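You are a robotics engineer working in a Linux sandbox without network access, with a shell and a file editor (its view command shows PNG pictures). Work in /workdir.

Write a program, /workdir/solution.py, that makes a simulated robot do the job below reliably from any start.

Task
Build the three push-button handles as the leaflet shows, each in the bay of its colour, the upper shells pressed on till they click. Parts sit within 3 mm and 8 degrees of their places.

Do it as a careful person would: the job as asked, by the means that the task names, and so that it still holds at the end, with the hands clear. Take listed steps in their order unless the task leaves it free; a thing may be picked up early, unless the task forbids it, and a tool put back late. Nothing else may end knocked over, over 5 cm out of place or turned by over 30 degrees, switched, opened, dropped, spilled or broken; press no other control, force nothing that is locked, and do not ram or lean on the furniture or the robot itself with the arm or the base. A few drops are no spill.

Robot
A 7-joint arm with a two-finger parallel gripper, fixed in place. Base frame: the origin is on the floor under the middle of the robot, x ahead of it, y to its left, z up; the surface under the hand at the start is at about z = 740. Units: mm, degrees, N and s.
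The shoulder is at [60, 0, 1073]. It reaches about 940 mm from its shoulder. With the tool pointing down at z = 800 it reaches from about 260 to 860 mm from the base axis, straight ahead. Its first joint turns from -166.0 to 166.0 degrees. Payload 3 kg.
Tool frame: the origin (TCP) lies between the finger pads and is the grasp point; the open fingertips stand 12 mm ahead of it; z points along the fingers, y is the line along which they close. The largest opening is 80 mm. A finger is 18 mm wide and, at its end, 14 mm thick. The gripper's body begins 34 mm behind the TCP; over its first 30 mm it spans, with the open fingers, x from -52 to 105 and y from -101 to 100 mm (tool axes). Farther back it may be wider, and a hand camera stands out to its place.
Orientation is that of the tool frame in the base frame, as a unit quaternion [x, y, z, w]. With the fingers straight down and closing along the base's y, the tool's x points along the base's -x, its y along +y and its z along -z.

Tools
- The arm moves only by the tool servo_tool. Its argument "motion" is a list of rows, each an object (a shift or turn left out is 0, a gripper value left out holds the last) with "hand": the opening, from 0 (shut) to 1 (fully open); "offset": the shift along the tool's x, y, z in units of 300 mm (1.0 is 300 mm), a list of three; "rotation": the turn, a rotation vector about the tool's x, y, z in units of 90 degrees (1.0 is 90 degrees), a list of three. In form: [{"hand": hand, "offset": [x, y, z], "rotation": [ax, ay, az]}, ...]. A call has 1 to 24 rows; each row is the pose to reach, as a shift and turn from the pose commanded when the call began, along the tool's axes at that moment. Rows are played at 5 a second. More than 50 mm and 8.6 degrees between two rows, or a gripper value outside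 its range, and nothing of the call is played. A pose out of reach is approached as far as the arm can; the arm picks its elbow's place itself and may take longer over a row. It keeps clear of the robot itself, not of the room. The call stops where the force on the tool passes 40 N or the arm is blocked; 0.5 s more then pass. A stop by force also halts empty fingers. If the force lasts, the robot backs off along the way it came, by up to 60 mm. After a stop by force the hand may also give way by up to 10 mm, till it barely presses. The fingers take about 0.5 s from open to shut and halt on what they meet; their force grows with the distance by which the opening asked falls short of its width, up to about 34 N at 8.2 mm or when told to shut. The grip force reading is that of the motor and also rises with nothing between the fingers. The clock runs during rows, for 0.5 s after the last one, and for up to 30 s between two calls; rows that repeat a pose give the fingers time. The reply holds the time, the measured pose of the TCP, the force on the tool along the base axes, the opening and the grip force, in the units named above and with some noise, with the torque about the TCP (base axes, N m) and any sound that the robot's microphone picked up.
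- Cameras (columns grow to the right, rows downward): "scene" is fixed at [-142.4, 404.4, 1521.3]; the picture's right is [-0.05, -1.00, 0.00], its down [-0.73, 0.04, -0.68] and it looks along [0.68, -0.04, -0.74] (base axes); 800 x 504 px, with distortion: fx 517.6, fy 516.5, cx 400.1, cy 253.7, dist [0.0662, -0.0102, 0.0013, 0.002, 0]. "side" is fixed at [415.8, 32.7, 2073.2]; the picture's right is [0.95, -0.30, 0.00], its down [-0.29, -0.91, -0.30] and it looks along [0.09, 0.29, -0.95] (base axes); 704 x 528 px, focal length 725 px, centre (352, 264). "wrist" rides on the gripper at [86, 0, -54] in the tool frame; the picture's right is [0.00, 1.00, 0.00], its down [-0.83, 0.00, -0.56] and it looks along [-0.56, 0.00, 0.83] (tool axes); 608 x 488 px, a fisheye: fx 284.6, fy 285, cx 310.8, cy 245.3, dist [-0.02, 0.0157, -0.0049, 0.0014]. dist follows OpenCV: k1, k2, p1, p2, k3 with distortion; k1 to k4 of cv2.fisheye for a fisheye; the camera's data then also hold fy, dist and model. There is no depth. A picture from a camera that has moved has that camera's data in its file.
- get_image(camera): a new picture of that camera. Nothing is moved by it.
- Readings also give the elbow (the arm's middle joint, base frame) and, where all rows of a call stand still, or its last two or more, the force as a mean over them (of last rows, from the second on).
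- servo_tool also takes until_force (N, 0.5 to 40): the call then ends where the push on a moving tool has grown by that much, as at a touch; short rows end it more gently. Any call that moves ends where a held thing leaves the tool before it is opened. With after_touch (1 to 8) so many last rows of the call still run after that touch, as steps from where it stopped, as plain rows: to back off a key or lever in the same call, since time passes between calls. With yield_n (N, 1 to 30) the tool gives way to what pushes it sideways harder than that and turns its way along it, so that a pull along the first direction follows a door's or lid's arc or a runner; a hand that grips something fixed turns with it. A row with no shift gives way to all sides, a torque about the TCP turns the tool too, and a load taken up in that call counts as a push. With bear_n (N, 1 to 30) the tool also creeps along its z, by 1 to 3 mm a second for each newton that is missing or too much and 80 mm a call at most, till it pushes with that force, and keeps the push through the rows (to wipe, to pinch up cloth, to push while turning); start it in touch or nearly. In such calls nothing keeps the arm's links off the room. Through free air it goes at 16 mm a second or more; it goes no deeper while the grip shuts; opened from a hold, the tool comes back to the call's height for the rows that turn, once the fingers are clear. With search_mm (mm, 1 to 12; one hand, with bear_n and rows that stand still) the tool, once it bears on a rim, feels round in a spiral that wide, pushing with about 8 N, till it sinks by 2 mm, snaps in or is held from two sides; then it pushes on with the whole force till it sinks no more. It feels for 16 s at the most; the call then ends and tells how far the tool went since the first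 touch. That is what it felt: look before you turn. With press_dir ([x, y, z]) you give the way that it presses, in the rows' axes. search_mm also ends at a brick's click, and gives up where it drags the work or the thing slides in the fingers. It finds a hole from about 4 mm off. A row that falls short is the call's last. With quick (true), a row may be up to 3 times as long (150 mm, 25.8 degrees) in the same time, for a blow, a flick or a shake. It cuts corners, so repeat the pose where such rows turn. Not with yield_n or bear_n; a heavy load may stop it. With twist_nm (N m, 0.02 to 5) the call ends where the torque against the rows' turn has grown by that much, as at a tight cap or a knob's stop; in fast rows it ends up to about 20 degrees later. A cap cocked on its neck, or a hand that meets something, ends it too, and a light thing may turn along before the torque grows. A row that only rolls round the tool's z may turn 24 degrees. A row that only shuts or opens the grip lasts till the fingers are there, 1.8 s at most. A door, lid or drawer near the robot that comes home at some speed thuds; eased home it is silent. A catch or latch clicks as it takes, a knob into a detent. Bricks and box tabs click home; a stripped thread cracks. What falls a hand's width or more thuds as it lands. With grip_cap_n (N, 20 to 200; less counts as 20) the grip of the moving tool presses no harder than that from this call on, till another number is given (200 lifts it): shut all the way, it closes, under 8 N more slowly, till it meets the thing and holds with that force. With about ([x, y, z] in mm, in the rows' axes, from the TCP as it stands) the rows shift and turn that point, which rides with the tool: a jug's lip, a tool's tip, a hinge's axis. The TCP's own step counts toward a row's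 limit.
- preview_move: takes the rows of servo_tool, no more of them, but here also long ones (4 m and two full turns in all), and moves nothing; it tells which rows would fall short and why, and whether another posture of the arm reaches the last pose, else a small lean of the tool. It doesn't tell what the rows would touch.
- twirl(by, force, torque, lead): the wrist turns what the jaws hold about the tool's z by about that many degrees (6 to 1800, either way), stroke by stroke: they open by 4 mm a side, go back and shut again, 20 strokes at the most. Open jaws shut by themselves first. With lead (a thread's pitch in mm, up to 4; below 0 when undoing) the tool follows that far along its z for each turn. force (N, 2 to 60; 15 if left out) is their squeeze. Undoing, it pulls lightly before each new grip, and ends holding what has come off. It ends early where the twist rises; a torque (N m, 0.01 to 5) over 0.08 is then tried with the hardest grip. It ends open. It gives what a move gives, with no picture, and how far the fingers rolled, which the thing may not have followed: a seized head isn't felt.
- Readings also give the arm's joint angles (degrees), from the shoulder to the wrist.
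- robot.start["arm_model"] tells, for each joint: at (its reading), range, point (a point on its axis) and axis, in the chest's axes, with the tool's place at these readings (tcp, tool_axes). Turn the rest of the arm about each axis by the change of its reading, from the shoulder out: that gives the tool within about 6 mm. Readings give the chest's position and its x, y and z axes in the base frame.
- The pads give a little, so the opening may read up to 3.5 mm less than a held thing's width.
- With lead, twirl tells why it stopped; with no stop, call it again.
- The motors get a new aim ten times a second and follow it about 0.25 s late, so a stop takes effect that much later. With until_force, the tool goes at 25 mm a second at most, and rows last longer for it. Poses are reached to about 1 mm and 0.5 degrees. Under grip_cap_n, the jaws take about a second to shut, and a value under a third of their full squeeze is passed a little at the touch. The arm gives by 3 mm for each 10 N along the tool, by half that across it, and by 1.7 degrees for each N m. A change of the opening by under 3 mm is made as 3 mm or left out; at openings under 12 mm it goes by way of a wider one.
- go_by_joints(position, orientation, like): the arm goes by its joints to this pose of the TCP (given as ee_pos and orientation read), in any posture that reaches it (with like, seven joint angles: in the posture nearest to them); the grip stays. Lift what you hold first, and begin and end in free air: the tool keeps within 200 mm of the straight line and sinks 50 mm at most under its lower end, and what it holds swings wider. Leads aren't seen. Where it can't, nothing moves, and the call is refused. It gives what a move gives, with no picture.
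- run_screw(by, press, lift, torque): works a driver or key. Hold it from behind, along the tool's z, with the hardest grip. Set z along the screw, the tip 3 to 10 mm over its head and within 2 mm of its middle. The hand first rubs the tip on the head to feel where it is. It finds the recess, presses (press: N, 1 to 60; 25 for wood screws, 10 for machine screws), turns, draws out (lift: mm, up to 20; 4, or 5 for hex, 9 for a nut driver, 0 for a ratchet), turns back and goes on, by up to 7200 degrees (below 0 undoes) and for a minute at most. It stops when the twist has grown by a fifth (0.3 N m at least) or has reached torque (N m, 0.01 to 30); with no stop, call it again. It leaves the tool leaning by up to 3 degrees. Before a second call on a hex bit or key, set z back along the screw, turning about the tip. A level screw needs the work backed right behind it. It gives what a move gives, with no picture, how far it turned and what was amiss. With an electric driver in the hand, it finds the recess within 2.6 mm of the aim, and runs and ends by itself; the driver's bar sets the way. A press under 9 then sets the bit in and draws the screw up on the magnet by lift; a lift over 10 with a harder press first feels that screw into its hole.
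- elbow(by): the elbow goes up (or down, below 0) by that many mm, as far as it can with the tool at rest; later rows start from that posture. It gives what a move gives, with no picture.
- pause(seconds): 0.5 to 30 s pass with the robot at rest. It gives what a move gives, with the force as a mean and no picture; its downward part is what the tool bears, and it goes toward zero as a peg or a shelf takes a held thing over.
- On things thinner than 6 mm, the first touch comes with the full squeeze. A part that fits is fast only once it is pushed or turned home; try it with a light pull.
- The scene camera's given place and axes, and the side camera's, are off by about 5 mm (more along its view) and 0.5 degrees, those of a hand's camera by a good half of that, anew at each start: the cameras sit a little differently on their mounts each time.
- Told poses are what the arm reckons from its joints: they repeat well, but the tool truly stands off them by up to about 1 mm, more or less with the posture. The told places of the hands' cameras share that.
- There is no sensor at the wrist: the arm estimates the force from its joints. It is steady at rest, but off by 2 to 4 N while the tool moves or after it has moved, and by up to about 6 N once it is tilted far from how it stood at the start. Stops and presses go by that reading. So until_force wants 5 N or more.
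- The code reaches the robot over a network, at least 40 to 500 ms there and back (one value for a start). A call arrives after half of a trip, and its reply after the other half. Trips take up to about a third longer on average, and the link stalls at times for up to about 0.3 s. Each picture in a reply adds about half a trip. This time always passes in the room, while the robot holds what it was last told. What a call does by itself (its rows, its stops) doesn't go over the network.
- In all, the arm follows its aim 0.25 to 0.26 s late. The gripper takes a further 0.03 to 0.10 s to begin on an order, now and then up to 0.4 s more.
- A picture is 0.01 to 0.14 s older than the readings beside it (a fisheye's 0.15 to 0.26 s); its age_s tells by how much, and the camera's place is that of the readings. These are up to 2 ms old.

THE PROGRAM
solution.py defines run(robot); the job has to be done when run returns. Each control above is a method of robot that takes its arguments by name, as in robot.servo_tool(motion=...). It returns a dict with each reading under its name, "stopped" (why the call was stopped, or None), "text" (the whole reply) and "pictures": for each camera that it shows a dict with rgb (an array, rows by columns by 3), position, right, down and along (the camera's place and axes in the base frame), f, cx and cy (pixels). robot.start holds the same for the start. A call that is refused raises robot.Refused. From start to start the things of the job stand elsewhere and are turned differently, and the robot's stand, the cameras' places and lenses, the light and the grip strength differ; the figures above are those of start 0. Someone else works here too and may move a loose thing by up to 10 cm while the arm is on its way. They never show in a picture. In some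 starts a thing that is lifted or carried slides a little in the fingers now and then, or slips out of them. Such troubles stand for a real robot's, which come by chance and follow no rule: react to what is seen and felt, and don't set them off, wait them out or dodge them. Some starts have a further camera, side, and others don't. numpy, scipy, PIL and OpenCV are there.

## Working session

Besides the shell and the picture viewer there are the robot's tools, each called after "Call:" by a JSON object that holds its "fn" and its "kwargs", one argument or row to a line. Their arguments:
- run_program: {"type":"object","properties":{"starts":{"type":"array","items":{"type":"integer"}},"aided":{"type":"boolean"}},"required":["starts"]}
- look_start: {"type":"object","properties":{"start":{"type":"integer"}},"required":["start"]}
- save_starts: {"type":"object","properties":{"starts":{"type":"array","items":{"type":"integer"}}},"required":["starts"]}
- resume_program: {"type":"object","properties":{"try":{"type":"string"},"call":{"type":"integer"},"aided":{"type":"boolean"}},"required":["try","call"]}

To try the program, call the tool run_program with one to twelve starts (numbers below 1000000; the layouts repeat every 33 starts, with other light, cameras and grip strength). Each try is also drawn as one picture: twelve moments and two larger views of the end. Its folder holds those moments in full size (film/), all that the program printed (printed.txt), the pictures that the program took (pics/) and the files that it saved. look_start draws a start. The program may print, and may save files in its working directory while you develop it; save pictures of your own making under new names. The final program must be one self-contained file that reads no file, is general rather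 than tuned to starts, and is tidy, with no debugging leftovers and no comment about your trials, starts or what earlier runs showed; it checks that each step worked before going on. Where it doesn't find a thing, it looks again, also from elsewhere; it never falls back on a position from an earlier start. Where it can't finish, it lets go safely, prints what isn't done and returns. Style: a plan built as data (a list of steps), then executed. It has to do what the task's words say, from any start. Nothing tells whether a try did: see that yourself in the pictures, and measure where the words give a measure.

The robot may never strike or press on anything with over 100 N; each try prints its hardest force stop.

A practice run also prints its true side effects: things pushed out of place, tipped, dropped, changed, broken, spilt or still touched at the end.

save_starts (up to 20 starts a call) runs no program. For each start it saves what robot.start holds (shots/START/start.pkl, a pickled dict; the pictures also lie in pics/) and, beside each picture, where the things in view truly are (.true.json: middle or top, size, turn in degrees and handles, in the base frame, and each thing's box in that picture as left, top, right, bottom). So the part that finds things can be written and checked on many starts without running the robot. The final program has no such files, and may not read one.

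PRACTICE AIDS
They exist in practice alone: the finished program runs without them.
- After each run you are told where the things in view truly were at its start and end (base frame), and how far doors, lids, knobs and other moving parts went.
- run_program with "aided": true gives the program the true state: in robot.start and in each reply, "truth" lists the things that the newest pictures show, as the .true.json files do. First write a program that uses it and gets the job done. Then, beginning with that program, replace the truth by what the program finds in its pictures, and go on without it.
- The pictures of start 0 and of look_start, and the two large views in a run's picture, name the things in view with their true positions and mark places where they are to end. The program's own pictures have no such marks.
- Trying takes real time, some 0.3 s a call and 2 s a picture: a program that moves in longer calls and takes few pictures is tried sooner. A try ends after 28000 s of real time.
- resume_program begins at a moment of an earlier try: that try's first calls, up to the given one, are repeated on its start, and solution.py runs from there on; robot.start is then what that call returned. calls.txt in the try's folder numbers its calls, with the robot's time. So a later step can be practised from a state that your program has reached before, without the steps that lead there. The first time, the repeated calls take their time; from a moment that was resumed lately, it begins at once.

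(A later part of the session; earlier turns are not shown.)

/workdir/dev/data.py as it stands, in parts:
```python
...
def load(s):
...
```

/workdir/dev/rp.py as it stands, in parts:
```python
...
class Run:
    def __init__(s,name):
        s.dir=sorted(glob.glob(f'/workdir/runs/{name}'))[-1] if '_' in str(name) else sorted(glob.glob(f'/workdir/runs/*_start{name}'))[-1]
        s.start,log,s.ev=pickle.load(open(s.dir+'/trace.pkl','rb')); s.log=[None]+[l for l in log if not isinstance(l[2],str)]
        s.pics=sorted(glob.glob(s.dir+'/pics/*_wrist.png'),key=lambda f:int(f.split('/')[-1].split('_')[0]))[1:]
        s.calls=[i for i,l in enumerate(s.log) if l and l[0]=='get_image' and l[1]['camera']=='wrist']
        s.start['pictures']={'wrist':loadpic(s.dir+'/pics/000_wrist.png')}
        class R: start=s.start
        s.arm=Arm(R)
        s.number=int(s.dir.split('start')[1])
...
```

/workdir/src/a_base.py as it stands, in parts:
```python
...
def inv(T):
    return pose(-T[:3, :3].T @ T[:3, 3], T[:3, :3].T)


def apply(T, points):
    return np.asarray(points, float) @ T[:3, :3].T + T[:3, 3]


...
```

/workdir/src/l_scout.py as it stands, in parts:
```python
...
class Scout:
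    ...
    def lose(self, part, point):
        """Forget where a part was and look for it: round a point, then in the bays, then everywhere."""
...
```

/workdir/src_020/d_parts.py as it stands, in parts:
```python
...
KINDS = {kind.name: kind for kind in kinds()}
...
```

Call:
{"fn": "run_program", "kwargs": {
  "starts": [1000,1001,1002,1003,1004,1005,1006,1007,1008,1009]
}}

```text
start 1000: the program ran to its end; ended at 1306 s after 815 calls; force stops 0; side effects: none; picture: runs/021_start1000/film.png
truly, at the start (base frame, mm): red lower shell middle [666.0, 4.0, 756.0], turned 136.0 degrees; metal shaft socket middle [534.0, -442.0, 748.0], turned 0.0 degrees; white catch middle [804.0, -74.0, 749.0], turned 93.0 degrees; black push button middle [785.0, -314.0, 750.0], turned -127.0 degrees; yellow lower shell middle [476.0, 35.0, 747.0], turned 68.0 degrees; metal shaft socket middle [626.0, -157.0, 756.0], turned -93.0 degrees; white catch middle [583.0, -360.0, 758.0], turned 4.0 degrees; black push button middle [714.0, -401.0, 759.0], turned 87.0 degrees; teal lower shell middle [596.0, 90.0, 756.0], turned -90.0 degrees; metal shaft socket middle [736.0, -164.0, 748.0], turned 20.0 degrees; white catch middle [537.0, -134.0, 749.0], turned -116.0 degrees; black push button middle [791.0, -419.0, 750.0], turned -68.0 degrees; red upper shell middle [858.0, 159.0, 749.0], turned -143.0 degrees; yellow upper shell middle [770.0, 60.0, 756.0], turned -57.0 degrees; teal upper shell middle [720.0, 180.0, 757.0], turned -23.0 degrees
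truly, at the end (base frame, mm): red lower shell middle [644.0, -63.0, 755.0], turned -90.0 degrees; metal shaft socket middle [620.0, -188.0, 763.0], turned -89.0 degrees; white catch middle [650.0, -125.0, 760.0], turned -90.0 degrees; black push button middle [652.0, -63.0, 772.0], turned -117.0 degrees; yellow lower shell middle [644.0, -125.0, 755.0], turned -90.0 degrees; metal shaft socket middle [619.0, -63.0, 763.0], turned -90.0 degrees; white catch middle [649.0, -188.0, 760.0], turned -90.0 degrees; black push button middle [653.0, -125.0, 772.0], turned 83.0 degrees; teal lower shell middle [644.0, -187.0, 755.0], turned -90.0 degrees; metal shaft socket middle [620.0, -125.0, 763.0], turned -91.0 degrees; white catch middle [649.0, -63.0, 760.0], turned -90.0 degrees; black push button middle [653.0, -188.0, 772.0], turned 80.0 degrees; red upper shell middle [640.0, -63.0, 769.0], turned -90.0 degrees; yellow upper shell middle [640.0, -125.0, 769.0], turned -90.0 degrees; teal upper shell middle [640.0, -187.0, 769.0], turned -90.0 degrees; button board middle [613.0, -323.0, 749.0], turned -92.0 degrees
clear the jig: the part slipped out of the fingers
fit the lower in the red bay: the part slipped out of the fingers
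fit the button in the teal bay: the part is not where it was expected
fit the button in the teal bay: there is no way to take the part
the red handle is done
the yellow handle is done
the teal handle is done

start 1001: the program ran to its end; ended at 1310 s after 746 calls; force stops 0; side effects: none; picture: runs/021_start1001/film.png
truly, at the start (base frame, mm): red lower shell middle [599.0, 105.0, 756.0], turned 118.0 degrees; metal shaft socket middle [509.0, -428.0, 748.0], turned -56.0 degrees; white catch middle [480.0, -52.0, 749.0], turned -22.0 degrees; black push button middle [798.0, -383.0, 750.0], turned 119.0 degrees; yellow lower shell middle [778.0, -91.0, 747.0], turned -167.0 degrees; metal shaft socket middle [660.0, -161.0, 763.0], turned 128.0 degrees; white catch middle [622.0, -307.0, 758.0], turned -48.0 degrees; black push button middle [682.0, -463.0, 750.0], turned -170.0 degrees; teal lower shell middle [794.0, 23.0, 747.0], turned -176.0 degrees; metal shaft socket middle [612.0, -438.0, 753.0], turned -176.0 degrees; white catch middle [743.0, -187.0, 749.0], turned 16.0 degrees; black push button middle [557.0, -44.0, 750.0], turned 16.0 degrees; red upper shell middle [549.0, -159.0, 751.0], turned 114.0 degrees; yellow upper shell middle [640.0, -65.0, 757.0], turned -180.0 degrees; teal upper shell middle [647.0, 185.0, 753.0], turned 96.0 degrees; shell board middle [650.0, 90.0, 744.0], turned -90.0 degrees
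truly, at the end (base frame, mm): red lower shell middle [644.0, -63.0, 755.0], turned -90.0 degrees; metal shaft socket middle [621.0, -187.0, 763.0], turned -90.0 degrees; black push button middle [653.0, -125.0, 772.0], turned 135.0 degrees; yellow lower shell middle [644.0, -125.0, 755.0], turned -90.0 degrees; metal shaft socket middle [620.0, -64.0, 763.0], turned -91.0 degrees; white catch middle [650.0, -126.0, 760.0], turned -90.0 degrees; black push button middle [653.0, -187.0, 772.0], turned -100.0 degrees; teal lower shell middle [644.0, -187.0, 755.0], turned -90.0 degrees; metal shaft socket middle [619.0, -126.0, 763.0], turned -91.0 degrees; white catch middle [650.0, -63.0, 760.0], turned -90.0 degrees; black push button middle [653.0, -64.0, 772.0], turned -167.0 degrees; red upper shell middle [640.0, -63.0, 769.0], turned -90.0 degrees; yellow upper shell middle [640.0, -125.0, 769.0], turned -90.0 degrees; teal upper shell middle [640.0, -187.0, 769.0], turned -89.0 degrees; button board middle [654.0, -352.0, 749.0], turned -92.0 degrees; shell board middle [650.0, 90.0, 744.0], turned -90.0 degrees
fit the lower in the yellow bay: the part slipped out of the fingers
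fit the catch in the yellow bay: the part slipped out of the fingers
put on and press the yellow upper shell: the part is not where it was expected
the red handle is done
the yellow handle is done
the teal handle is done

start 1002: the program ran to its end; ended at 1091 s after 714 calls; force stops 0; side effects: none; picture: runs/021_start1002/film.png
truly, at the start (base frame, mm): red lower shell middle [568.0, 64.0, 752.0], turned 0.0 degrees; metal shaft socket middle [601.0, -195.0, 757.0], turned -97.0 degrees; white catch middle [801.0, 71.0, 749.0], turned -155.0 degrees; black push button middle [534.0, -31.0, 750.0], turned -60.0 degrees; yellow lower shell middle [758.0, -30.0, 747.0], turned 164.0 degrees; metal shaft socket middle [537.0, -196.0, 748.0], turned 97.0 degrees; white catch middle [558.0, -116.0, 758.0], turned -68.0 degrees; black push button middle [657.0, -3.0, 758.0], turned -107.0 degrees; teal lower shell middle [504.0, 333.0, 747.0], turned 0.0 degrees; metal shaft socket middle [805.0, -190.0, 748.0], turned 176.0 degrees; white catch middle [700.0, 19.0, 757.0], turned 178.0 degrees; black push button middle [662.0, -115.0, 759.0], turned -74.0 degrees; red upper shell middle [738.0, 198.0, 758.0], turned 115.0 degrees; yellow upper shell middle [496.0, 107.0, 749.0], turned -147.0 degrees; teal upper shell middle [722.0, 265.0, 758.0], turned -97.0 degrees
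truly, at the end (base frame, mm): red lower shell middle [644.0, 87.0, 755.0], turned -90.0 degrees; metal shaft socket middle [619.0, 26.0, 763.0], turned -90.0 degrees; white catch middle [650.0, -37.0, 760.0], turned -90.0 degrees; black push button middle [652.0, 87.0, 772.0], turned 122.0 degrees; yellow lower shell middle [644.0, 26.0, 755.0], turned -90.0 degrees; metal shaft socket middle [619.0, -36.0, 763.0], turned 179.0 degrees; white catch middle [650.0, 26.0, 760.0], turned -90.0 degrees; black push button middle [652.0, -37.0, 772.0], turned -169.0 degrees; teal lower shell middle [644.0, -36.0, 755.0], turned -90.0 degrees; metal shaft socket middle [619.0, 87.0, 763.0], turned -90.0 degrees; white catch middle [650.0, 87.0, 760.0], turned -90.0 degrees; black push button middle [652.0, 26.0, 772.0], turned -75.0 degrees; red upper shell middle [640.0, 87.0, 769.0], turned -90.0 degrees; yellow upper shell middle [640.0, 26.0, 769.0], turned -90.0 degrees; teal upper shell middle [640.0, -36.0, 769.0], turned -90.0 degrees; button board middle [665.0, -177.0, 749.0], turned -90.0 degrees
fit the button in the teal bay: the part slipped out of the fingers
put on and press the yellow upper shell: the part is not where it was expected
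the red handle is done
the yellow handle is done
the teal handle is done

start 1003: the program ran to its end; ended at 910 s after 619 calls; force stops 0; side effects: none; picture: runs/021_start1003/film.png
truly, at the start (base frame, mm): red lower shell middle [493.0, -25.0, 747.0], turned -178.0 degrees; metal shaft socket middle [623.0, -429.0, 748.0], turned 55.0 degrees; white catch middle [387.0, -283.0, 749.0], turned -87.0 degrees; black push button middle [542.0, -188.0, 750.0], turned 113.0 degrees; yellow lower shell middle [611.0, 40.0, 756.0], turned -59.0 degrees; metal shaft socket middle [560.0, -102.0, 748.0], turned -45.0 degrees; white catch middle [804.0, -50.0, 749.0], turned -77.0 degrees; black push button middle [685.0, -172.0, 758.0], turned -14.0 degrees; teal lower shell middle [730.0, -70.0, 752.0], turned 117.0 degrees; metal shaft socket middle [708.0, -136.0, 752.0], turned -95.0 degrees; white catch middle [490.0, -98.0, 749.0], turned -29.0 degrees; black push button middle [783.0, -247.0, 750.0], turned 60.0 degrees; red upper shell middle [700.0, 118.0, 758.0], turned 88.0 degrees; yellow upper shell middle [774.0, 13.0, 749.0], turned -65.0 degrees; teal upper shell middle [758.0, 205.0, 758.0], turned 77.0 degrees; button board middle [650.0, -290.0, 749.0], turned -90.0 degrees
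truly, at the end (base frame, mm): red lower shell middle [644.0, -13.0, 755.0], turned -90.0 degrees; metal shaft socket middle [620.0, -137.0, 763.0], turned -90.0 degrees; black push button middle [652.0, -76.0, 772.0], turned 123.0 degrees; yellow lower shell middle [644.0, -75.0, 755.0], turned -90.0 degrees; metal shaft socket middle [620.0, -13.0, 763.0], turned -89.0 degrees; white catch middle [649.0, -76.0, 760.0], turned -90.0 degrees; black push button middle [653.0, -137.0, 772.0], turned -32.0 degrees; teal lower shell middle [644.0, -137.0, 755.0], turned -90.0 degrees; metal shaft socket middle [619.0, -76.0, 763.0], turned -90.0 degrees; white catch middle [650.0, -13.0, 760.0], turned -90.0 degrees; black push button middle [652.0, -13.0, 772.0], turned 59.0 degrees; red upper shell middle [640.0, -13.0, 769.0], turned -90.0 degrees; yellow upper shell middle [640.0, -75.0, 769.0], turned -90.0 degrees; teal upper shell middle [640.0, -137.0, 769.0], turned -90.0 degrees; button board middle [650.0, -290.0, 749.0], turned -90.0 degrees; shell board middle [650.0, 140.0, 744.0], turned -90.0 degrees
the red handle is done
the yellow handle is done
the teal handle is done

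start 1004: the program ran to its end; ended at 921 s after 653 calls; force stops 0; side effects: none; picture: runs/021_start1004/film.png
truly, at the start (base frame, mm): red lower shell middle [563.0, 16.0, 755.0], turned 149.0 degrees; metal shaft socket middle [645.0, -124.0, 756.0], turned -52.0 degrees; white catch middle [543.0, -82.0, 749.0], turned 64.0 degrees; black push button middle [597.0, -389.0, 759.0], turned -8.0 degrees; yellow lower shell middle [591.0, 135.0, 756.0], turned 136.0 degrees; metal shaft socket middle [716.0, -187.0, 748.0], turned 170.0 degrees; white catch middle [810.0, -403.0, 749.0], turned -69.0 degrees; black push button middle [618.0, -304.0, 759.0], turned -132.0 degrees; teal lower shell middle [418.0, -47.0, 747.0], turned -8.0 degrees; metal shaft socket middle [625.0, -218.0, 756.0], turned 143.0 degrees; white catch middle [498.0, -463.0, 749.0], turned 128.0 degrees; black push button middle [807.0, -266.0, 750.0], turned -95.0 degrees; red upper shell middle [703.0, 85.0, 758.0], turned 3.0 degrees; yellow upper shell middle [769.0, -93.0, 749.0], turned 170.0 degrees; teal upper shell middle [737.0, 178.0, 758.0], turned -51.0 degrees; button board middle [650.0, -340.0, 749.0], turned -90.0 degrees
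truly, at the end (base frame, mm): red lower shell middle [644.0, -63.0, 755.0], turned -90.0 degrees; metal shaft socket middle [620.0, -125.0, 763.0], turned -89.0 degrees; white catch middle [649.0, -63.0, 760.0], turned -90.0 degrees; black push button middle [652.0, -187.0, 772.0], turned -7.0 degrees; yellow lower shell middle [644.0, -125.0, 755.0], turned -90.0 degrees; metal shaft socket middle [619.0, -63.0, 763.0], turned -90.0 degrees; white catch middle [650.0, -125.0, 760.0], turned -90.0 degrees; black push button middle [652.0, -63.0, 772.0], turned 60.0 degrees; teal lower shell middle [644.0, -187.0, 755.0], turned -90.0 degrees; metal shaft socket middle [619.0, -187.0, 763.0], turned -89.0 degrees; white catch middle [649.0, -187.0, 760.0], turned -90.0 degrees; black push button middle [652.0, -125.0, 772.0], turned -83.0 degrees; red upper shell middle [640.0, -63.0, 769.0], turned -90.0 degrees; yellow upper shell middle [640.0, -125.0, 769.0], turned -90.0 degrees; teal upper shell middle [640.0, -187.0, 769.0], turned -90.0 degrees; button board middle [650.0, -340.0, 749.0], turned -90.0 degrees
fit the catch in the yellow bay: the part is not where it was expected
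the red handle is done
the yellow handle is done
the teal handle is done

start 1005: the program ran to its end; ended at 970 s after 653 calls; force stops 0; side effects: none; picture: runs/021_start1005/film.png
truly, at the start (base frame, mm): red lower shell middle [410.0, 562.0, 756.0], turned -91.0 degrees; metal shaft socket middle [699.0, 452.0, 748.0], turned -98.0 degrees; white catch middle [586.0, 408.0, 757.0], turned -76.0 degrees; black push button middle [555.0, 503.0, 758.0], turned 165.0 degrees; yellow lower shell middle [419.0, 412.0, 752.0], turned -142.0 degrees; metal shaft socket middle [648.0, 497.0, 748.0], turned -112.0 degrees; white catch middle [527.0, 456.0, 757.0], turned -15.0 degrees; black push button middle [673.0, 92.0, 750.0], turned -70.0 degrees; teal lower shell middle [262.0, 412.0, 756.0], turned -161.0 degrees; metal shaft socket middle [751.0, 440.0, 748.0], turned -48.0 degrees; white catch middle [668.0, 303.0, 751.0], turned -21.0 degrees; black push button middle [588.0, 164.0, 759.0], turned -68.0 degrees; red upper shell middle [455.0, 648.0, 749.0], turned -158.0 degrees; yellow upper shell middle [442.0, 282.0, 749.0], turned -8.0 degrees; teal upper shell middle [255.0, 504.0, 758.0], turned 77.0 degrees; shell board middle [327.0, 510.0, 744.0], turned -14.0 degrees
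truly, at the end (base frame, mm): red lower shell middle [500.0, 482.0, 755.0], turned -45.0 degrees; metal shaft socket middle [527.0, 420.0, 763.0], turned -45.0 degrees; white catch middle [591.0, 397.0, 760.0], turned -45.0 degrees; black push button middle [506.0, 488.0, 772.0], turned 165.0 degrees; yellow lower shell middle [544.0, 437.0, 755.0], turned -45.0 degrees; metal shaft socket middle [483.0, 465.0, 763.0], turned -47.0 degrees; white catch middle [548.0, 441.0, 760.0], turned -47.0 degrees; black push button middle [593.0, 399.0, 772.0], turned 2.0 degrees; teal lower shell middle [587.0, 394.0, 755.0], turned -45.0 degrees; metal shaft socket middle [570.0, 377.0, 763.0], turned -45.0 degrees; white catch middle [504.0, 486.0, 760.0], turned -46.0 degrees; black push button middle [550.0, 443.0, 772.0], turned -55.0 degrees; red upper shell middle [497.0, 479.0, 769.0], turned -45.0 degrees; yellow upper shell middle [541.0, 435.0, 769.0], turned -45.0 degrees; teal upper shell middle [585.0, 391.0, 769.0], turned -45.0 degrees; button board middle [620.0, 182.0, 749.0], turned -35.0 degrees
the red handle is done
the yellow handle is done
the teal handle is done

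start 1006: the program ran to its end; ended at 1057 s after 728 calls; force stops 0; side effects: none; picture: runs/021_start1006/film.png
truly, at the start (base frame, mm): red lower shell middle [474.0, -38.0, 747.0], turned -96.0 degrees; metal shaft socket middle [596.0, -383.0, 752.0], turned 11.0 degrees; white catch middle [419.0, -371.0, 749.0], turned 161.0 degrees; black push button middle [508.0, 92.0, 750.0], turned -164.0 degrees; yellow lower shell middle [562.0, 238.0, 751.0], turned -90.0 degrees; metal shaft socket middle [479.0, -296.0, 748.0], turned 98.0 degrees; white catch middle [682.0, -450.0, 749.0], turned -54.0 degrees; black push button middle [544.0, -187.0, 749.0], turned 135.0 degrees; teal lower shell middle [776.0, 82.0, 753.0], turned 147.0 degrees; metal shaft socket middle [736.0, -113.0, 748.0], turned -150.0 degrees; white catch middle [525.0, -164.0, 749.0], turned -151.0 degrees; black push button middle [557.0, -117.0, 750.0], turned 128.0 degrees; red upper shell middle [827.0, 209.0, 749.0], turned -13.0 degrees; yellow upper shell middle [758.0, -30.0, 749.0], turned -18.0 degrees; teal upper shell middle [683.0, 134.0, 758.0], turned -20.0 degrees; silver top cap middle [585.0, 315.0, 763.0], turned -90.0 degrees
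truly, at the end (base frame, mm): red lower shell middle [644.0, -13.0, 755.0], turned -90.0 degrees; metal shaft socket middle [619.0, -137.0, 763.0], turned -91.0 degrees; white catch middle [650.0, -137.0, 760.0], turned -90.0 degrees; black push button middle [653.0, -76.0, 772.0], turned -169.0 degrees; yellow lower shell middle [644.0, -75.0, 755.0], turned -90.0 degrees; metal shaft socket middle [619.0, -13.0, 763.0], turned -90.0 degrees; white catch middle [650.0, -75.0, 760.0], turned -91.0 degrees; black push button middle [652.0, -137.0, 772.0], turned -175.0 degrees; teal lower shell middle [644.0, -137.0, 755.0], turned -90.0 degrees; metal shaft socket middle [620.0, -75.0, 763.0], turned -89.0 degrees; white catch middle [649.0, -13.0, 760.0], turned -90.0 degrees; black push button middle [652.0, -13.0, 772.0], turned -56.0 degrees; red upper shell middle [640.0, -13.0, 769.0], turned -90.0 degrees; yellow upper shell middle [640.0, -75.0, 769.0], turned -90.0 degrees; teal upper shell middle [640.0, -137.0, 769.0], turned -90.0 degrees; button board middle [647.0, -289.0, 749.0], turned -88.0 degrees
fit the catch in the red bay: the part is not where it was expected
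fit the catch in the yellow bay: the part slipped out of the fingers
the red handle is done
the yellow handle is done
the teal handle is done

start 1007: the program ran to its end; ended at 883 s after 554 calls; force stops 0; side effects: none; picture: runs/021_start1007/film.png
truly, at the start (base frame, mm): red lower shell middle [364.0, 404.0, 747.0], turned 71.0 degrees; metal shaft socket middle [724.0, 311.0, 757.0], turned -91.0 degrees; white catch middle [492.0, 366.0, 749.0], turned 79.0 degrees; black push button middle [530.0, 584.0, 750.0], turned 3.0 degrees; yellow lower shell middle [398.0, 508.0, 756.0], turned -109.0 degrees; metal shaft socket middle [572.0, 240.0, 748.0], turned -95.0 degrees; white catch middle [686.0, 439.0, 749.0], turned -6.0 degrees; black push button middle [852.0, 288.0, 750.0], turned -91.0 degrees; teal lower shell middle [211.0, 513.0, 747.0], turned 177.0 degrees; metal shaft socket middle [688.0, 271.0, 757.0], turned -129.0 degrees; white catch middle [711.0, 223.0, 758.0], turned 167.0 degrees; black push button middle [650.0, 375.0, 750.0], turned 157.0 degrees; red upper shell middle [429.0, 303.0, 749.0], turned 97.0 degrees; yellow upper shell middle [616.0, 549.0, 749.0], turned 4.0 degrees; teal upper shell middle [363.0, 701.0, 753.0], turned 116.0 degrees
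truly, at the end (base frame, mm): red lower shell middle [500.0, 481.0, 755.0], turned -45.0 degrees; metal shaft socket middle [484.0, 465.0, 763.0], turned -45.0 degrees; white catch middle [504.0, 485.0, 760.0], turned -45.0 degrees; black push button middle [550.0, 443.0, 772.0], turned -3.0 degrees; yellow lower shell middle [544.0, 437.0, 755.0], turned -45.0 degrees; metal shaft socket middle [527.0, 420.0, 763.0], turned -45.0 degrees; white catch middle [548.0, 441.0, 760.0], turned -45.0 degrees; black push button middle [594.0, 400.0, 772.0], turned -42.0 degrees; teal lower shell middle [588.0, 394.0, 755.0], turned -45.0 degrees; metal shaft socket middle [571.0, 376.0, 763.0], turned -46.0 degrees; white catch middle [592.0, 397.0, 760.0], turned -45.0 degrees; black push button middle [506.0, 487.0, 772.0], turned 0.0 degrees; red upper shell middle [498.0, 479.0, 769.0], turned -45.0 degrees; yellow upper shell middle [541.0, 435.0, 769.0], turned -45.0 degrees; teal upper shell middle [585.0, 391.0, 769.0], turned -45.0 degrees; button board middle [700.0, 290.0, 749.0], turned -45.0 degrees
the red handle is done
the yellow handle is done
the teal handle is done

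start 1008: the program ran to its end; ended at 1170 s after 686 calls; force stops 0; side effects: none; picture: runs/021_start1008/film.png
truly, at the start (base frame, mm): red lower shell middle [428.0, 689.0, 756.0], turned -125.0 degrees; metal shaft socket middle [391.0, 439.0, 748.0], turned 74.0 degrees; white catch middle [796.0, 388.0, 758.0], turned 52.0 degrees; black push button middle [853.0, 298.0, 759.0], turned -7.0 degrees; yellow lower shell middle [636.0, 500.0, 747.0], turned 7.0 degrees; metal shaft socket middle [600.0, 194.0, 748.0], turned -1.0 degrees; white catch middle [547.0, 83.0, 749.0], turned 47.0 degrees; black push button middle [508.0, 286.0, 750.0], turned -73.0 degrees; teal lower shell middle [268.0, 554.0, 752.0], turned -117.0 degrees; metal shaft socket middle [685.0, 422.0, 748.0], turned 165.0 degrees; white catch middle [689.0, 273.0, 758.0], turned -75.0 degrees; black push button middle [653.0, 387.0, 750.0], turned -101.0 degrees; red upper shell middle [349.0, 642.0, 758.0], turned -69.0 degrees; yellow upper shell middle [556.0, 604.0, 751.0], turned -145.0 degrees; teal upper shell middle [452.0, 357.0, 749.0], turned -119.0 degrees; silver top cap middle [226.0, 672.0, 763.0], turned -45.0 degrees
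truly, at the end (base frame, mm): red lower shell middle [500.0, 481.0, 755.0], turned -45.0 degrees; metal shaft socket middle [483.0, 464.0, 763.0], turned -45.0 degrees; white catch middle [548.0, 441.0, 760.0], turned -45.0 degrees; black push button middle [594.0, 400.0, 772.0], turned 23.0 degrees; yellow lower shell middle [544.0, 437.0, 755.0], turned -45.0 degrees; metal shaft socket middle [571.0, 377.0, 763.0], turned -45.0 degrees; white catch middle [592.0, 398.0, 760.0], turned -45.0 degrees; black push button middle [506.0, 487.0, 772.0], turned 124.0 degrees; teal lower shell middle [588.0, 394.0, 755.0], turned -45.0 degrees; metal shaft socket middle [527.0, 421.0, 763.0], turned -45.0 degrees; white catch middle [504.0, 485.0, 760.0], turned -43.0 degrees; black push button middle [550.0, 443.0, 772.0], turned -124.0 degrees; red upper shell middle [498.0, 479.0, 769.0], turned -45.0 degrees; yellow upper shell middle [541.0, 435.0, 769.0], turned -45.0 degrees; teal upper shell middle [585.0, 391.0, 769.0], turned -45.0 degrees; button board middle [739.0, 291.0, 749.0], turned -51.0 degrees
clear the jig: the part is not where it was expected
the red handle is done
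the yellow handle is done
the teal handle is done

start 1009: the program ran to its end; ended at 1013 s after 688 calls; force stops 0; side effects: none; picture: runs/021_start1009/film.png
truly, at the start (base frame, mm): red lower shell middle [679.0, -15.0, 751.0], turned 90.0 degrees; metal shaft socket middle [629.0, -120.0, 756.0], turned 141.0 degrees; white catch middle [653.0, -191.0, 757.0], turned 152.0 degrees; black push button middle [739.0, -269.0, 759.0], turned 85.0 degrees; yellow lower shell middle [534.0, -196.0, 747.0], turned -59.0 degrees; metal shaft socket middle [559.0, -48.0, 748.0], turned -150.0 degrees; white catch middle [732.0, -172.0, 749.0], turned 105.0 degrees; black push button middle [713.0, -112.0, 750.0], turned 124.0 degrees; teal lower shell middle [625.0, 68.0, 756.0], turned 79.0 degrees; metal shaft socket middle [492.0, -276.0, 748.0], turned 93.0 degrees; white catch middle [669.0, -240.0, 749.0], turned 5.0 degrees; black push button middle [550.0, -473.0, 750.0], turned 89.0 degrees; red upper shell middle [627.0, 173.0, 758.0], turned 33.0 degrees; yellow upper shell middle [725.0, 96.0, 758.0], turned 51.0 degrees; teal upper shell middle [433.0, -33.0, 749.0], turned 43.0 degrees; button board middle [650.0, -340.0, 749.0], turned -90.0 degrees
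truly, at the end (base frame, mm): red lower shell middle [644.0, -63.0, 755.0], turned -90.0 degrees; metal shaft socket middle [620.0, -187.0, 763.0], turned -90.0 degrees; white catch middle [649.0, -126.0, 760.0], turned -90.0 degrees; black push button middle [652.0, -126.0, 772.0], turned 73.0 degrees; yellow lower shell middle [644.0, -125.0, 755.0], turned -90.0 degrees; metal shaft socket middle [620.0, -64.0, 763.0], turned -90.0 degrees; white catch middle [650.0, -64.0, 760.0], turned -90.0 degrees; black push button middle [652.0, -64.0, 772.0], turned 122.0 degrees; teal lower shell middle [644.0, -187.0, 755.0], turned -90.0 degrees; metal shaft socket middle [619.0, -125.0, 763.0], turned -90.0 degrees; white catch middle [650.0, -187.0, 760.0], turned -90.0 degrees; black push button middle [653.0, -187.0, 772.0], turned 162.0 degrees; red upper shell middle [640.0, -63.0, 769.0], turned -90.0 degrees; yellow upper shell middle [640.0, -125.0, 769.0], turned -90.0 degrees; teal upper shell middle [640.0, -187.0, 769.0], turned -90.0 degrees; button board middle [650.0, -340.0, 749.0], turned -90.0 degrees
clear the jig: the fingers did not close on the part as planned
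the red handle is done
the yellow handle is done
the teal handle is done
```

```bash
cd /workdir; grep -n "socket" runs/021_start1002/trace.txt | cut -c1-200 | head -50
```

```text
11:[75] identify CLEAR None socket mid [ 804.5 -190.5  747.5] r 346 e 0.54/0.50 p 0.28  yaw -94.5 tilt 7.8 views [63, 66, 60, 42] (3.5s)
13:[75] identify CLEAR None socket mid [ 536.5 -196.4  747.2] r 582 e 0.52/0.45 p 0.52  yaw -82.6 tilt 5.9 views [42, 39, 33, 36] (3.8s)
15:[75] identify CLEAR None socket mid [ 600.4 -195.2  756.1] r 410 e 0.49/0.45 p 0.33  yaw -6.8 tilt 5.9 views [39, 42, 36, 45] (3.7s)
66:[203] ===== fit the socket in the red bay t=324
67:[203] choose_grasp socket direct True firm True w 36 open 46 lean 8 roll 6 yaw 175 tip [ 0. -0.  1.] (0.4s)
68:[214] identify CLEAR None socket mid [ 805.  -190.   745.9] r 626 e 0.65/0.47 p 0.61  yaw -94.6 tilt 5.9 views [208, 214] (0.3s)
69:[214] choose_grasp socket direct True firm True w 36 open 46 lean 6 roll 6 yaw 175 tip [ 0. -0.  1.] (0.3s)
71:[224] see_hold socket True moved [-0.02 -0.48  0.65] rot [-0.52 -0.29  0.46] agree 0.47 gap 34.6 (0.0s)
74:[227] sink socket True off [-0.09  0.09 -0.62] calls 2 (0.0s)
75:[228] let_go socket at [-20.67  62.25  14.18] yaw -0.1 tilt 0.3 F [2.5, -0.7, 1.4] (0.0s)
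76:[234] measure socket red off [-0.17 -0.31 -0.58] yaw 0.7 tilt 1.2 agree [0.72] (0.2s)
77:[234] ===== fit the socket in the yellow bay t=367
78:[234] choose_grasp socket direct True firm True w 12 open 22 lean 6 roll 0 yaw -7 tip [10. -0.  1.] (0.4s)
79:[241] identify CLEAR None socket mid [ 600.5 -195.5  755.3] r 647 e 0.68/0.60 p 0.76  yaw -7.1 tilt 5.9 views [237, 241] (0.4s)
80:[241] choose_grasp socket direct True firm True w 12 open 22 lean 6 roll 0 yaw -7 tip [10. -0.  1.] (0.4s)
82:[249] see_hold socket True moved [ 0.43 -0.24  0.44] rot [ 0.06  1.16 -0.09] agree 0.52 gap 10.8 (0.0s)
84:[252] sink socket True off [ 0.09 -0.15  0.07] calls 2 (0.0s)
85:[253] let_go socket at [-20.76  -0.34  14.17] yaw -0.1 tilt 0.1 F [1.4, -0.4, 2.5] (0.0s)
86:[259] measure socket yellow off [-0.22 -0.5  -0.84] yaw -0.1 tilt 1.1 agree [0.7] (0.1s)
87:[259] ===== fit the socket in the teal bay t=404
88:[259] choose_grasp socket direct True firm True w 12 open 22 lean 6 roll -0 yaw -83 tip [1. 0. 3.] (0.3s)
89:[266] identify CLEAR None socket mid [ 536.2 -195.3  745.8] r 754 e 0.70/0.61 p 0.80  yaw -82.8 tilt 5.9 views [262, 266] (0.3s)
90:[266] choose_grasp socket direct True firm True w 36 open 46 lean 6 roll 6 yaw -173 tip [ 0. -0.  1.] (0.2s)
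91:[270] identify CLEAR None socket mid [ 536.6 -196.   746.4] r 915 e 0.64/0.54 p 0.61  yaw -82.8 tilt 5.9 views [262, 266, 270] (0.6s)
92:[270] choose_grasp socket direct True firm True w 12 open 22 lean 6 roll -0 yaw -83 tip [1. 0. 3.] (0.3s)
93:[274] identify CLEAR None socket mid [ 536.7 -194.6  745.9] r 724 e 0.61/0.61 p 0.48  yaw -83.0 tilt 5.9 views [266, 270, 274] (0.4s)
94:[274] choose_grasp socket direct True firm True w 36 open 46 lean 6 roll 6 yaw -173 tip [ 0. -0.  1.] (0.3s)
96:[286] see_hold socket True moved [-0.5  -0.61  0.38] rot [-1.   -0.02  0.43] agree 0.42 gap 34.6 (0.0s)
98:[289] sink socket True off [ 0.27  0.52 -1.09] calls 2 (0.0s)
99:[290] let_go socket at [-20.29 -61.5   13.63] yaw -0.1 tilt 0.1 F [1.3, -0.9, 1.4] (0.0s)
100:[296] measure socket teal off [-0.28 -0.49 -0.62] yaw 0.4 tilt 0.5 agree [0.66] (0.2s)
121:[352] measure socket red off [-0.41 -0.52 -0.08] yaw -0.1 tilt 1.2 agree [0.72] (0.2s)
133:[379] measure socket yellow off [-0.23 -0.33  0.4 ] yaw -0.3 tilt 2.3 agree [0.68] (0.2s)
150:[429] measure socket teal off [-0.08 -0.64 -0.1 ] yaw -1.0 tilt 1.1 agree [0.71] (0.1s)
161:[456] measure socket red off [-0.66 -0.46  0.37] yaw 0.2 tilt 2.0 agree [0.68] (0.2s)
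172:[481] measure socket yellow off [-0.28 -0.38  0.54] yaw -0.3 tilt 2.3 agree [0.64] (0.1s)
198:[557] measure socket teal off [-0.25 -0.49 -0.03] yaw -0.5 tilt 2.0 agree [0.68] (0.2s)
201:[563] measure socket red off [-0.65 -0.43  0.42] yaw 0.2 tilt 2.3 agree [0.66] (0.2s)
204:[569] measure socket yellow off [-0.61 -0.27  1.07] yaw -0.4 tilt 3.2 agree [0.63] (0.2s)
207:[575] measure socket teal off [-0.36 -0.53  0.42] yaw -0.7 tilt 2.1 agree [0.64] (0.2s)
```

```bash
cd /workdir; grep -n -A60 "===== fit the button in the teal bay" runs/021_start1000/trace.txt | cut -c1-200 | head -70
```

```text
187:[482] ===== fit the button in the teal bay t=755
188-[482] choose_grasp button direct False firm True w 19 open 29 lean 14 roll -0 yaw 157 tip [3.58 0.   8.85] (0.2s)
189-[489] identify POOR None button mid [ 790.5 -418.8  749.7] r -4 e 0.48/0.12 p -0.19  yaw 2.8 tilt 0.0 views [485, 489] (0.8s)
190-[497] identify fair None button mid [ 866.2 -391.   748. ] r 80 e 0.59/0.59 p 0.55  yaw 149.2 tilt 47.0 views [497] (0.5s)
191-[497] identify POOR None socket mid [ 910.7 -509.1  757.5] r -19 e 0.25/0.25 p -0.29  yaw 1.2 tilt 43.4 views [497] (0.5s)
192-[497] identify POOR None socket mid [ 952.4 -396.3  754.1] r -7 e 0.23/0.23 p -0.31  yaw -16.2 tilt 45.4 views [497] (0.4s)
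193-[497] identify POOR None socket mid [ 952.4 -383.9  754.3] r -3 e 0.28/0.28 p -0.33  yaw 5.6 tilt 46.1 views [497] (0.3s)
194-[497] identify POOR None socket mid [ 887.9 -511.2  756.4] r -28 e 0.20/0.20 p -0.35  yaw 5.1 tilt 46.0 views [497] (0.4s)
195-[497] identify POOR None socket mid [ 911.7 -443.3  757.6] r -39 e 0.22/0.22 p -0.30  yaw -15.6 tilt 42.5 views [497] (0.5s)
196-[507] identify fair None button mid [ 866.5 -391.6  747.7] r 148 e 0.52/0.51 p 0.53  yaw -160.2 tilt 47.0 views [502, 507] (0.8s)
197-[507] search known 15 missing [] (5.0s)
198-[507] lose button at [ 790.8  -418.71  749.8 ] (6.0s)
199-[507] STUCK the part is not where it was expected
200:[507] ===== fit the button in the teal bay t=798
201-[507] choose_grasp button direct False firm False w 14 open 25 lean 51 roll 14 yaw 27 tip [-5.91  0.   15.54] (3.9s)
202-[518] identify CLEAR None button mid [ 866.9 -391.8  747.6] r 197 e 0.51/0.53 p 0.66  yaw -134.7 tilt 47.0 views [512, 518] (0.5s)
203-[518] choose_grasp NONE (3.1s)
204-[518] STUCK there is no way to take the part
205-[575] identify fair red upper mid [856.  158.  749.4] r 993 e 0.48/0.47 p 0.94  yaw 126.8 tilt 180.0 views [554, 557, 560] (1.3s)
206-[585] identify CLEAR red upper mid [858.2 159.3 748.1] r 2704 e 0.83/0.82 p 0.95  yaw -53.1 tilt 0.0 views [580, 585] (0.5s)
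207-[585] identify CLEAR yellow upper mid [769.7  60.7 754.6] r 1683 e 0.79/0.64 p 0.87  yaw 34.3 tilt 14.3 views [557, 554, 569, 551] (0.7s)
208-[585] identify CLEAR teal upper mid [719.5 181.2 755.7] r 1572 e 0.72/0.65 p 0.85  yaw 65.6 tilt 15.0 views [554, 557, 551, 548] (0.8s)
209-[585] identify CLEAR None button mid [ 865.7 -391.9  748.3] r 151 e 0.53/0.30 p 0.52  yaw 171.6 tilt 107.0 views [563, 566, 560] (1.2s)
210-[585] search known 15 missing [] (8.0s)
211:[585] ===== fit the button in the teal bay t=922
212-[585] choose_grasp NONE (2.5s)
213-[595] identify fair None button mid [ 866.4 -391.6  747.6] r 139 e 0.49/0.53 p 0.53  yaw -140.9 tilt 47.0 views [590, 595] (0.6s)
214-[595] choose_grasp button direct False firm False w 14 open 25 lean 51 roll 14 yaw 25 tip [-5.91  0.   15.54] (4.6s)
215-[601] identify CLEAR None button mid [ 866.6 -391.8  747.5] r 246 e 0.51/0.49 p 0.58  yaw -136.5 tilt 47.0 views [590, 595, 601] (1.2s)
216-[601] choose_grasp button direct False firm False w 14 open 24 lean 51 roll 14 yaw 27 tip [-9.04  0.   15.08] (4.5s)
217-[606] take gap 12.5 (0.1s)
218-[611]     servo_tool stop: stopped in row 7: touch [] z 21.3 F [-2.7, -0.9, 1.5] gap 12.5
219-[612] let_go button at [-139.52  -44.67   -5.78] yaw -150.1 tilt 0.3 F [-2.6, -1.0, 1.0] (0.0s)
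220-[613] choose_grasp button direct True firm True w 14 open 24 lean 0 roll -0 yaw 45 tip [ 0.   0.  12.5] (3.6s)
221-[620] identify CLEAR None button mid [ 503.7 -165.7  749.7] r 212 e 0.64/0.47 p 0.25  yaw -89.3 tilt 0.0 views [616, 620] (0.3s)
222-[620] choose_grasp button direct True firm True w 14 open 24 lean 0 roll -0 yaw 46 tip [ 0.   0.  12.5] (2.7s)
223-[625] take gap 12.5 (0.1s)
224-[630] see_hold button True moved [-0.12 -0.05  0.3 ] rot [ 0.04  1.17 -0.01] agree 0.61 gap 12.5 (0.0s)
225-[630] register [0.22 0.32 0.07] yaw 0.04 (0.1s)
226-[633] sink button True off [-0.03 -0.04 -0.37] calls 2 (0.0s)
227-[634] let_go button at [ 12.38 -62.07  12.05] yaw 0.1 tilt 0.3 F [-1.7, -2.0, 0.1] (0.0s)
228-[640] measure button teal off [-0.11 -0.54  0.32] yaw 0.3 tilt 3.3 agree [0.52] (0.2s)
229-[640] measure socket teal off [ 1.03 -0.6  -0.25] yaw 0.3 tilt 1.1 agree [0.72] (0.3s)
230-[640] ===== check the red bay t=1025
231-[646] measure button red off [-0.24 -0.27  0.1 ] yaw -0.7 tilt 2.7 agree [0.6] (0.2s)
232-[646] measure socket red off [-0.72  0.04  0.59] yaw -0.0 tilt 2.4 agree [0.69] (0.2s)
233-[646] ===== check the yellow bay t=1034
234-[652] measure button yellow off [-0.33  0.41 -0.22] yaw -0.2 tilt 3.7 agree [0.67] (0.2s)
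235-[652] measure socket yellow off [-0.3  -0.    0.36] yaw -1.1 tilt 2.3 agree [0.64] (0.2s)
236-[652] ===== check the teal bay t=1041
237-[658] measure button teal off [ 0.35 -0.36  0.24] yaw 0.1 tilt 0.6 agree [0.58] (0.1s)
238-[658] measure socket teal off [ 1.24 -0.62 -0.05] yaw 0.2 tilt 0.6 agree [0.69] (0.2s)
239-[658] ===== put on and press the red upper shell t=1049
240-[658] choose_grasp NONE (1.4s)
241-[664] identify CLEAR red upper mid [857.9 159.1 748.3] r 2966 e 0.83/0.82 p 0.99  yaw -53.1 tilt 0.0 views [661, 664] (0.7s)
242-[664] choose_grasp NONE (1.7s)
243-[668]     servo_tool stop: stopped in row 7: touch [] z 24.8 F [-2.7, -0.1, 2.0] gap 0.0
244-[676] identify CLEAR red upper mid [831.1 148.2 748.2] r 2698 e 0.81/0.76 p 1.06  yaw -53.4 tilt 0.0 views [673, 676] (0.9s)
245-[676] slide upper behind False lean 30 by [-28.19 -10.26   0.  ] went [-26.76 -10.93  -0.1 ] (2.0s)
246-[676] choose_grasp upper direct False firm False w 34 open 52 lean 0 roll 0 yaw 112 tip [ 0.    0.   -0.25] (0.6s)
247-[685] identify CLEAR red upper mid [831.3 148.4 748. ] r 2556 e 0.83/0.82 p 0.93  yaw -53.3 tilt 0.0 views [679, 685] (0.5s)
248-[685] choose_grasp upper direct False firm False w 34 open 52 lean 0 roll -0 yaw 112 tip [ 0.    0.   -0.25] (0.6s)
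249-[690] take gap 33.3 (0.1s)
250-[695]     servo_tool stop: stopped in row 7: touch [] z 7.1 F [-2.7, -3.2, 2.3] gap 33.3
251-[696] let_go upper at [-154.35  -15.07   -5.41] yaw -59.9 tilt 0.1 F [-3.0, -2.9, 1.0] (0.0s)
252-[697] choose_grasp upper direct True firm True w 34 open 44 lean 0 roll 0 yaw 120 tip [0.   0.   0.75] (0.6s)
253-[704] identify CLEAR red upper mid [ 489.2 -146.2  748.2] r 2464 e 0.74/0.74 p 0.97  yaw -59.3 tilt 0.0 views [700, 704] (1.3s)
254-[704] choose_grasp upper direct True firm True w 34 open 44 lean 0 roll 0 yaw 121 tip [0.   0.   0.75] (0.5s)
255-[709] take gap 33.0 (0.1s)
256-[712] see_hold upper True moved [-0.53 -0.02  0.53] rot [ 0.11 -0.95  0.03] agree 0.62 gap 33.0 (0.1s)
```

```bash
cd /workdir/dev; export OMP_NUM_THREADS=1 OPENBLAS_NUM_THREADS=1; cat > t61.py <<'E'
# moves by "someone": lose events where the part was not there
from rp import *
import os
for d in sorted(glob.glob('/workdir/runs/0[12]*_start*')):
    if not os.path.exists(d+'/trace.pkl') or int(d.split('/')[-1][:3])<13: continue
    L=open(d+'/trace.txt').read().split('\n')
    st,log,ev=pickle.load(open(d+'/trace.pkl','rb'))
    for i,l in enumerate(L):
        if 'STUCK the part is not where' in l:
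            call=int(l[1:l.index(']')]); lose=L[i-1]
            if 'lose' not in lose: continue
            name=lose.split()[2]; p=np.array(lose[lose.index('at [')+4:lose.rindex(']')].split(),float)
            before=[e for e in ev if e['call']<call and any(q[0]==name and np.linalg.norm(apply(q[2],KINDS[name].shape.middle)-p)<1 for q in e['parts'])]
            after=[e for e in ev if e['call']>=call and e['event']=='grasp']
            if not before or not after: continue
            old=[apply(q[2],KINDS[name].shape.middle) for q in before[-1]['parts'] if q[0]==name]
            new=[apply(q[2],KINDS[name].shape.middle) for q in after[0]['parts'] if q[0]==name]
            new=[n for n in new if min(np.linalg.norm(n-o) for o in old)>6]
            for n in new: print(d.split('/')[-1],name,p.round(),'->',n.round(),'moved %.0f'%np.linalg.norm(n-p),'r %.0f -> %.0f'%(np.hypot(p[0]-60,p[1]),np.hypot(n[0]-60,n[1])),'jig',apply(inv(after[0]['jig']),n).round())
E
python3 t61.py
python3 - <<'E'
import json,glob,numpy as np
R=[]
for s in range(33):
    seen={}
    for f in glob.glob(f'/workdir/shots/{s}/**/*.true.json',recursive=True):
        t=json.load(open(f)); t=t if isinstance(t,list) else t.get('things',t)
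        for q in t:
            n=q.get('name',''); m=q.get('middle')
            if m and any(k in n for k in ('shell','socket','catch','push button')) and 'board' not in n: seen[(n,round(m[0]),round(m[1]))]=np.hypot(m[0]-60,m[1])
    R+=[(round(v),s,k) for k,v in seen.items()]
R.sort(reverse=True); print(len(R)); print(*R[:25],sep='\n')
E
```

```text
013_start0 lower [454. 350. 746.] -> [411. 319. 746.] moved 53 r 527 -> 474 jig [-173.  -40.   -1.]
013_start3 lower [434. 301. 748.] -> [448. 301. 747.] moved 14 r 480 -> 491 jig [-160.   20.   -1.]
014_start12 lower [758. -32. 747.] -> [758.  50. 746.] moved 82 r 699 -> 700 jig [118.  28.  -2.]
016_start10 upper [821. 174. 743.] -> [855. 154. 748.] moved 39 r 781 -> 810 jig [214. 281.   1.]
017_start11 lower [ 395. -394.  748.] -> [527. -87. 747.] moved 335 r 517 -> 475 jig [-113.   38.   -1.]
017_start2 lower [572. 606. 739.] -> [575. 641. 747.] moved 37 r 793 -> 823 jig [170. 122.  -1.]
017_start4 button [ 483. -260.  751.] -> [ 394. -258.  751.] moved 89 r 497 -> 422 jig [-245. -134.    2.]
017_start4 upper [ 454. -274.  750.] -> [782.  91. 752.] moved 490 r 480 -> 727 jig [141. 217.   3.]
017_start6 upper [ 484. -164.  749.] -> [823. 260. 748.] moved 542 r 455 -> 806 jig [182. 335.   1.]
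017_start6 upper [ 484. -164.  749.] -> [ 485. -140.  749.] moved 24 r 455 -> 447 jig [-155.  -66.    1.]
017_start8 lower [484. 639. 757.] -> [456. 598. 757.] moved 50 r 767 -> 717 jig [ 54. 176.   8.]
017_start8 upper [411. 734. 754.] -> [409. 716. 753.] moved 18 r 813 -> 796 jig [104. 293.   4.]
019_start19 button [ 713. -112.  750.] -> [ 790. -156.  749.] moved 88 r 662 -> 746 jig [150. -30.   1.]
019_start29 catch [133. 633. 758.] -> [158. 651. 758.] moved 31 r 637 -> 658 jig [ 11. -32.   9.]
019_start35 lower [578. 589. 747.] -> [592. 627. 747.] moved 40 r 785 -> 822 jig [171. 100.  -1.]
019_start35 lower [598. 604. 747.] -> [611. 625. 747.] moved 25 r 809 -> 833 jig [184.  84.  -1.]
019_start35 lower [594. 611. 747.] -> [614. 627. 747.] moved 26 r 811 -> 837 jig [187.  85.  -1.]
019_start35 lower [592. 614. 747.] -> [611. 631. 747.] moved 25 r 813 -> 838 jig [188.  89.  -1.]
019_start39 button [ 499. -195.  751.] -> [ 432. -132.  750.] moved 92 r 481 -> 395 jig [-207.  -57.    1.]
019_start44 lower [795.  21. 748.] -> [810. -33. 748.] moved 56 r 735 -> 751 jig [169.  93.  -1.]
019_start59 catch [692. 424. 749.] -> [741. 455. 749.] moved 58 r 761 -> 819 jig [156. -78.   1.]
021_start1000 button [ 791. -419.  750.] -> [ 867. -392.  748.] moved 80 r 842 -> 897 jig [ 228. -267.    0.]
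021_start1001 upper [ 423. -348.  749.] -> [ 391. -268.  749.] moved 87 r 503 -> 426 jig [-248. -144.    1.]
021_start1002 upper [496. 107. 749.] -> [432. 107. 749.] moved 64 r 449 -> 387 jig [-208.   82.    1.]
021_start1004 catch [ 808. -403.  748.] -> [ 751. -473.  749.] moved 91 r 849 -> 837 jig [ 113. -349.    1.]
021_start1006 catch [ 524. -163.  749.] -> [ 486. -118.  749.] moved 60 r 492 -> 442 jig [-154.  -44.    1.]
021_start1008 button [654. 387. 750.] -> [606. 324. 749.] moved 79 r 709 -> 635 jig [ -31. -124.    1.]
0
```

```bash
cd /workdir/dev; export OMP_NUM_THREADS=1 OPENBLAS_NUM_THREADS=1; cat truth.py; ls ../shots/0 ../shots/0/*/ | head -20; cat t52.py
```

```text
import json,glob,numpy as np
NAMES=('lower shell','upper shell','shaft socket','white catch','push button')
def truth(s):
    th={}
    for f in glob.glob(f'/workdir/shots/{s%33}/pics/*.true.json')+glob.glob(f'/workdir/shots/{s%33+33}/pics/*.true.json'):
        for t in json.load(open(f))['things']:
            t.pop('box',0); th[(t['name'],tuple(t['centre']))]=t
    return list(th.values())
def parts(s): return [t for t in truth(s) if t['name'].endswith(NAMES)]
../shots/0:
pics
start.pkl

../shots/0/pics/:
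000_scene.json
000_scene.png
000_scene.true.json
000_side.json
000_side.png
000_side.true.json
000_wrist.json
000_wrist.png
000_wrist.true.json
from rp import *
ims=[]
for a in sys.argv[1:]:
    n,c=a.split(':'); r=Run(n); e=[g for g in r.events('grasp') if g['call']<=int(c) and g['part'][0] in ('lower','upper','socket')][-1]
    sc=r.scout(e); part=nearest(sc,e['part'][0],e['part'][2]); t=time.time(); rel=sc.relief(part)
    S=slides(sc.arm,rel,part); t1=time.time()-t
    w=choose_slide(sc.arm,rel,part); print(a,part.kind.name,len(S),[(round(m,1),round(heading(v)),round(np.linalg.norm(v))) for m,v in S[:5]],'%.1f %.1fs'%(t1,time.time()-t-t1),w and (w[2],round(lean(w[0])),round(heading(w[1])),round(np.linalg.norm(w[1])),apply(inv(part.pose)@w[0],(0,0,TIP))))
    H=sc.relief().heights; im=cv2.applyColorMap(np.clip((H/16+8)*7,0,255).astype(np.uint8),cv2.COLORMAP_BONE); im=cv2.resize(im,None,fx=2,fy=2,interpolation=0)
    px=lambda p:np.round(2*(apply(inv(sc.jig),p)[...,:2]-Relief.ORIGIN)[...,::-1]).astype(np.int32)
    if w:
        cv2.polylines(im,[cv2.convexHull(px(apply(w[0],SHUT_PADS[SHUT_PADS[:,2]>0])))],True,(0,0,255) if w[2] else (0,255,0),2); tip=apply(w[0],(0,0,TIP)); cv2.arrowedLine(im,tuple(map(int,px(tip))),tuple(map(int,px(tip+w[1]))),(0,200,255),2)
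    c=px(part.middle); ims.append(cv2.getRectSubPix(im,(400,400),(float(c[0]),float(c[1])))[::-1,::-1])
sheet(ims,4)
```

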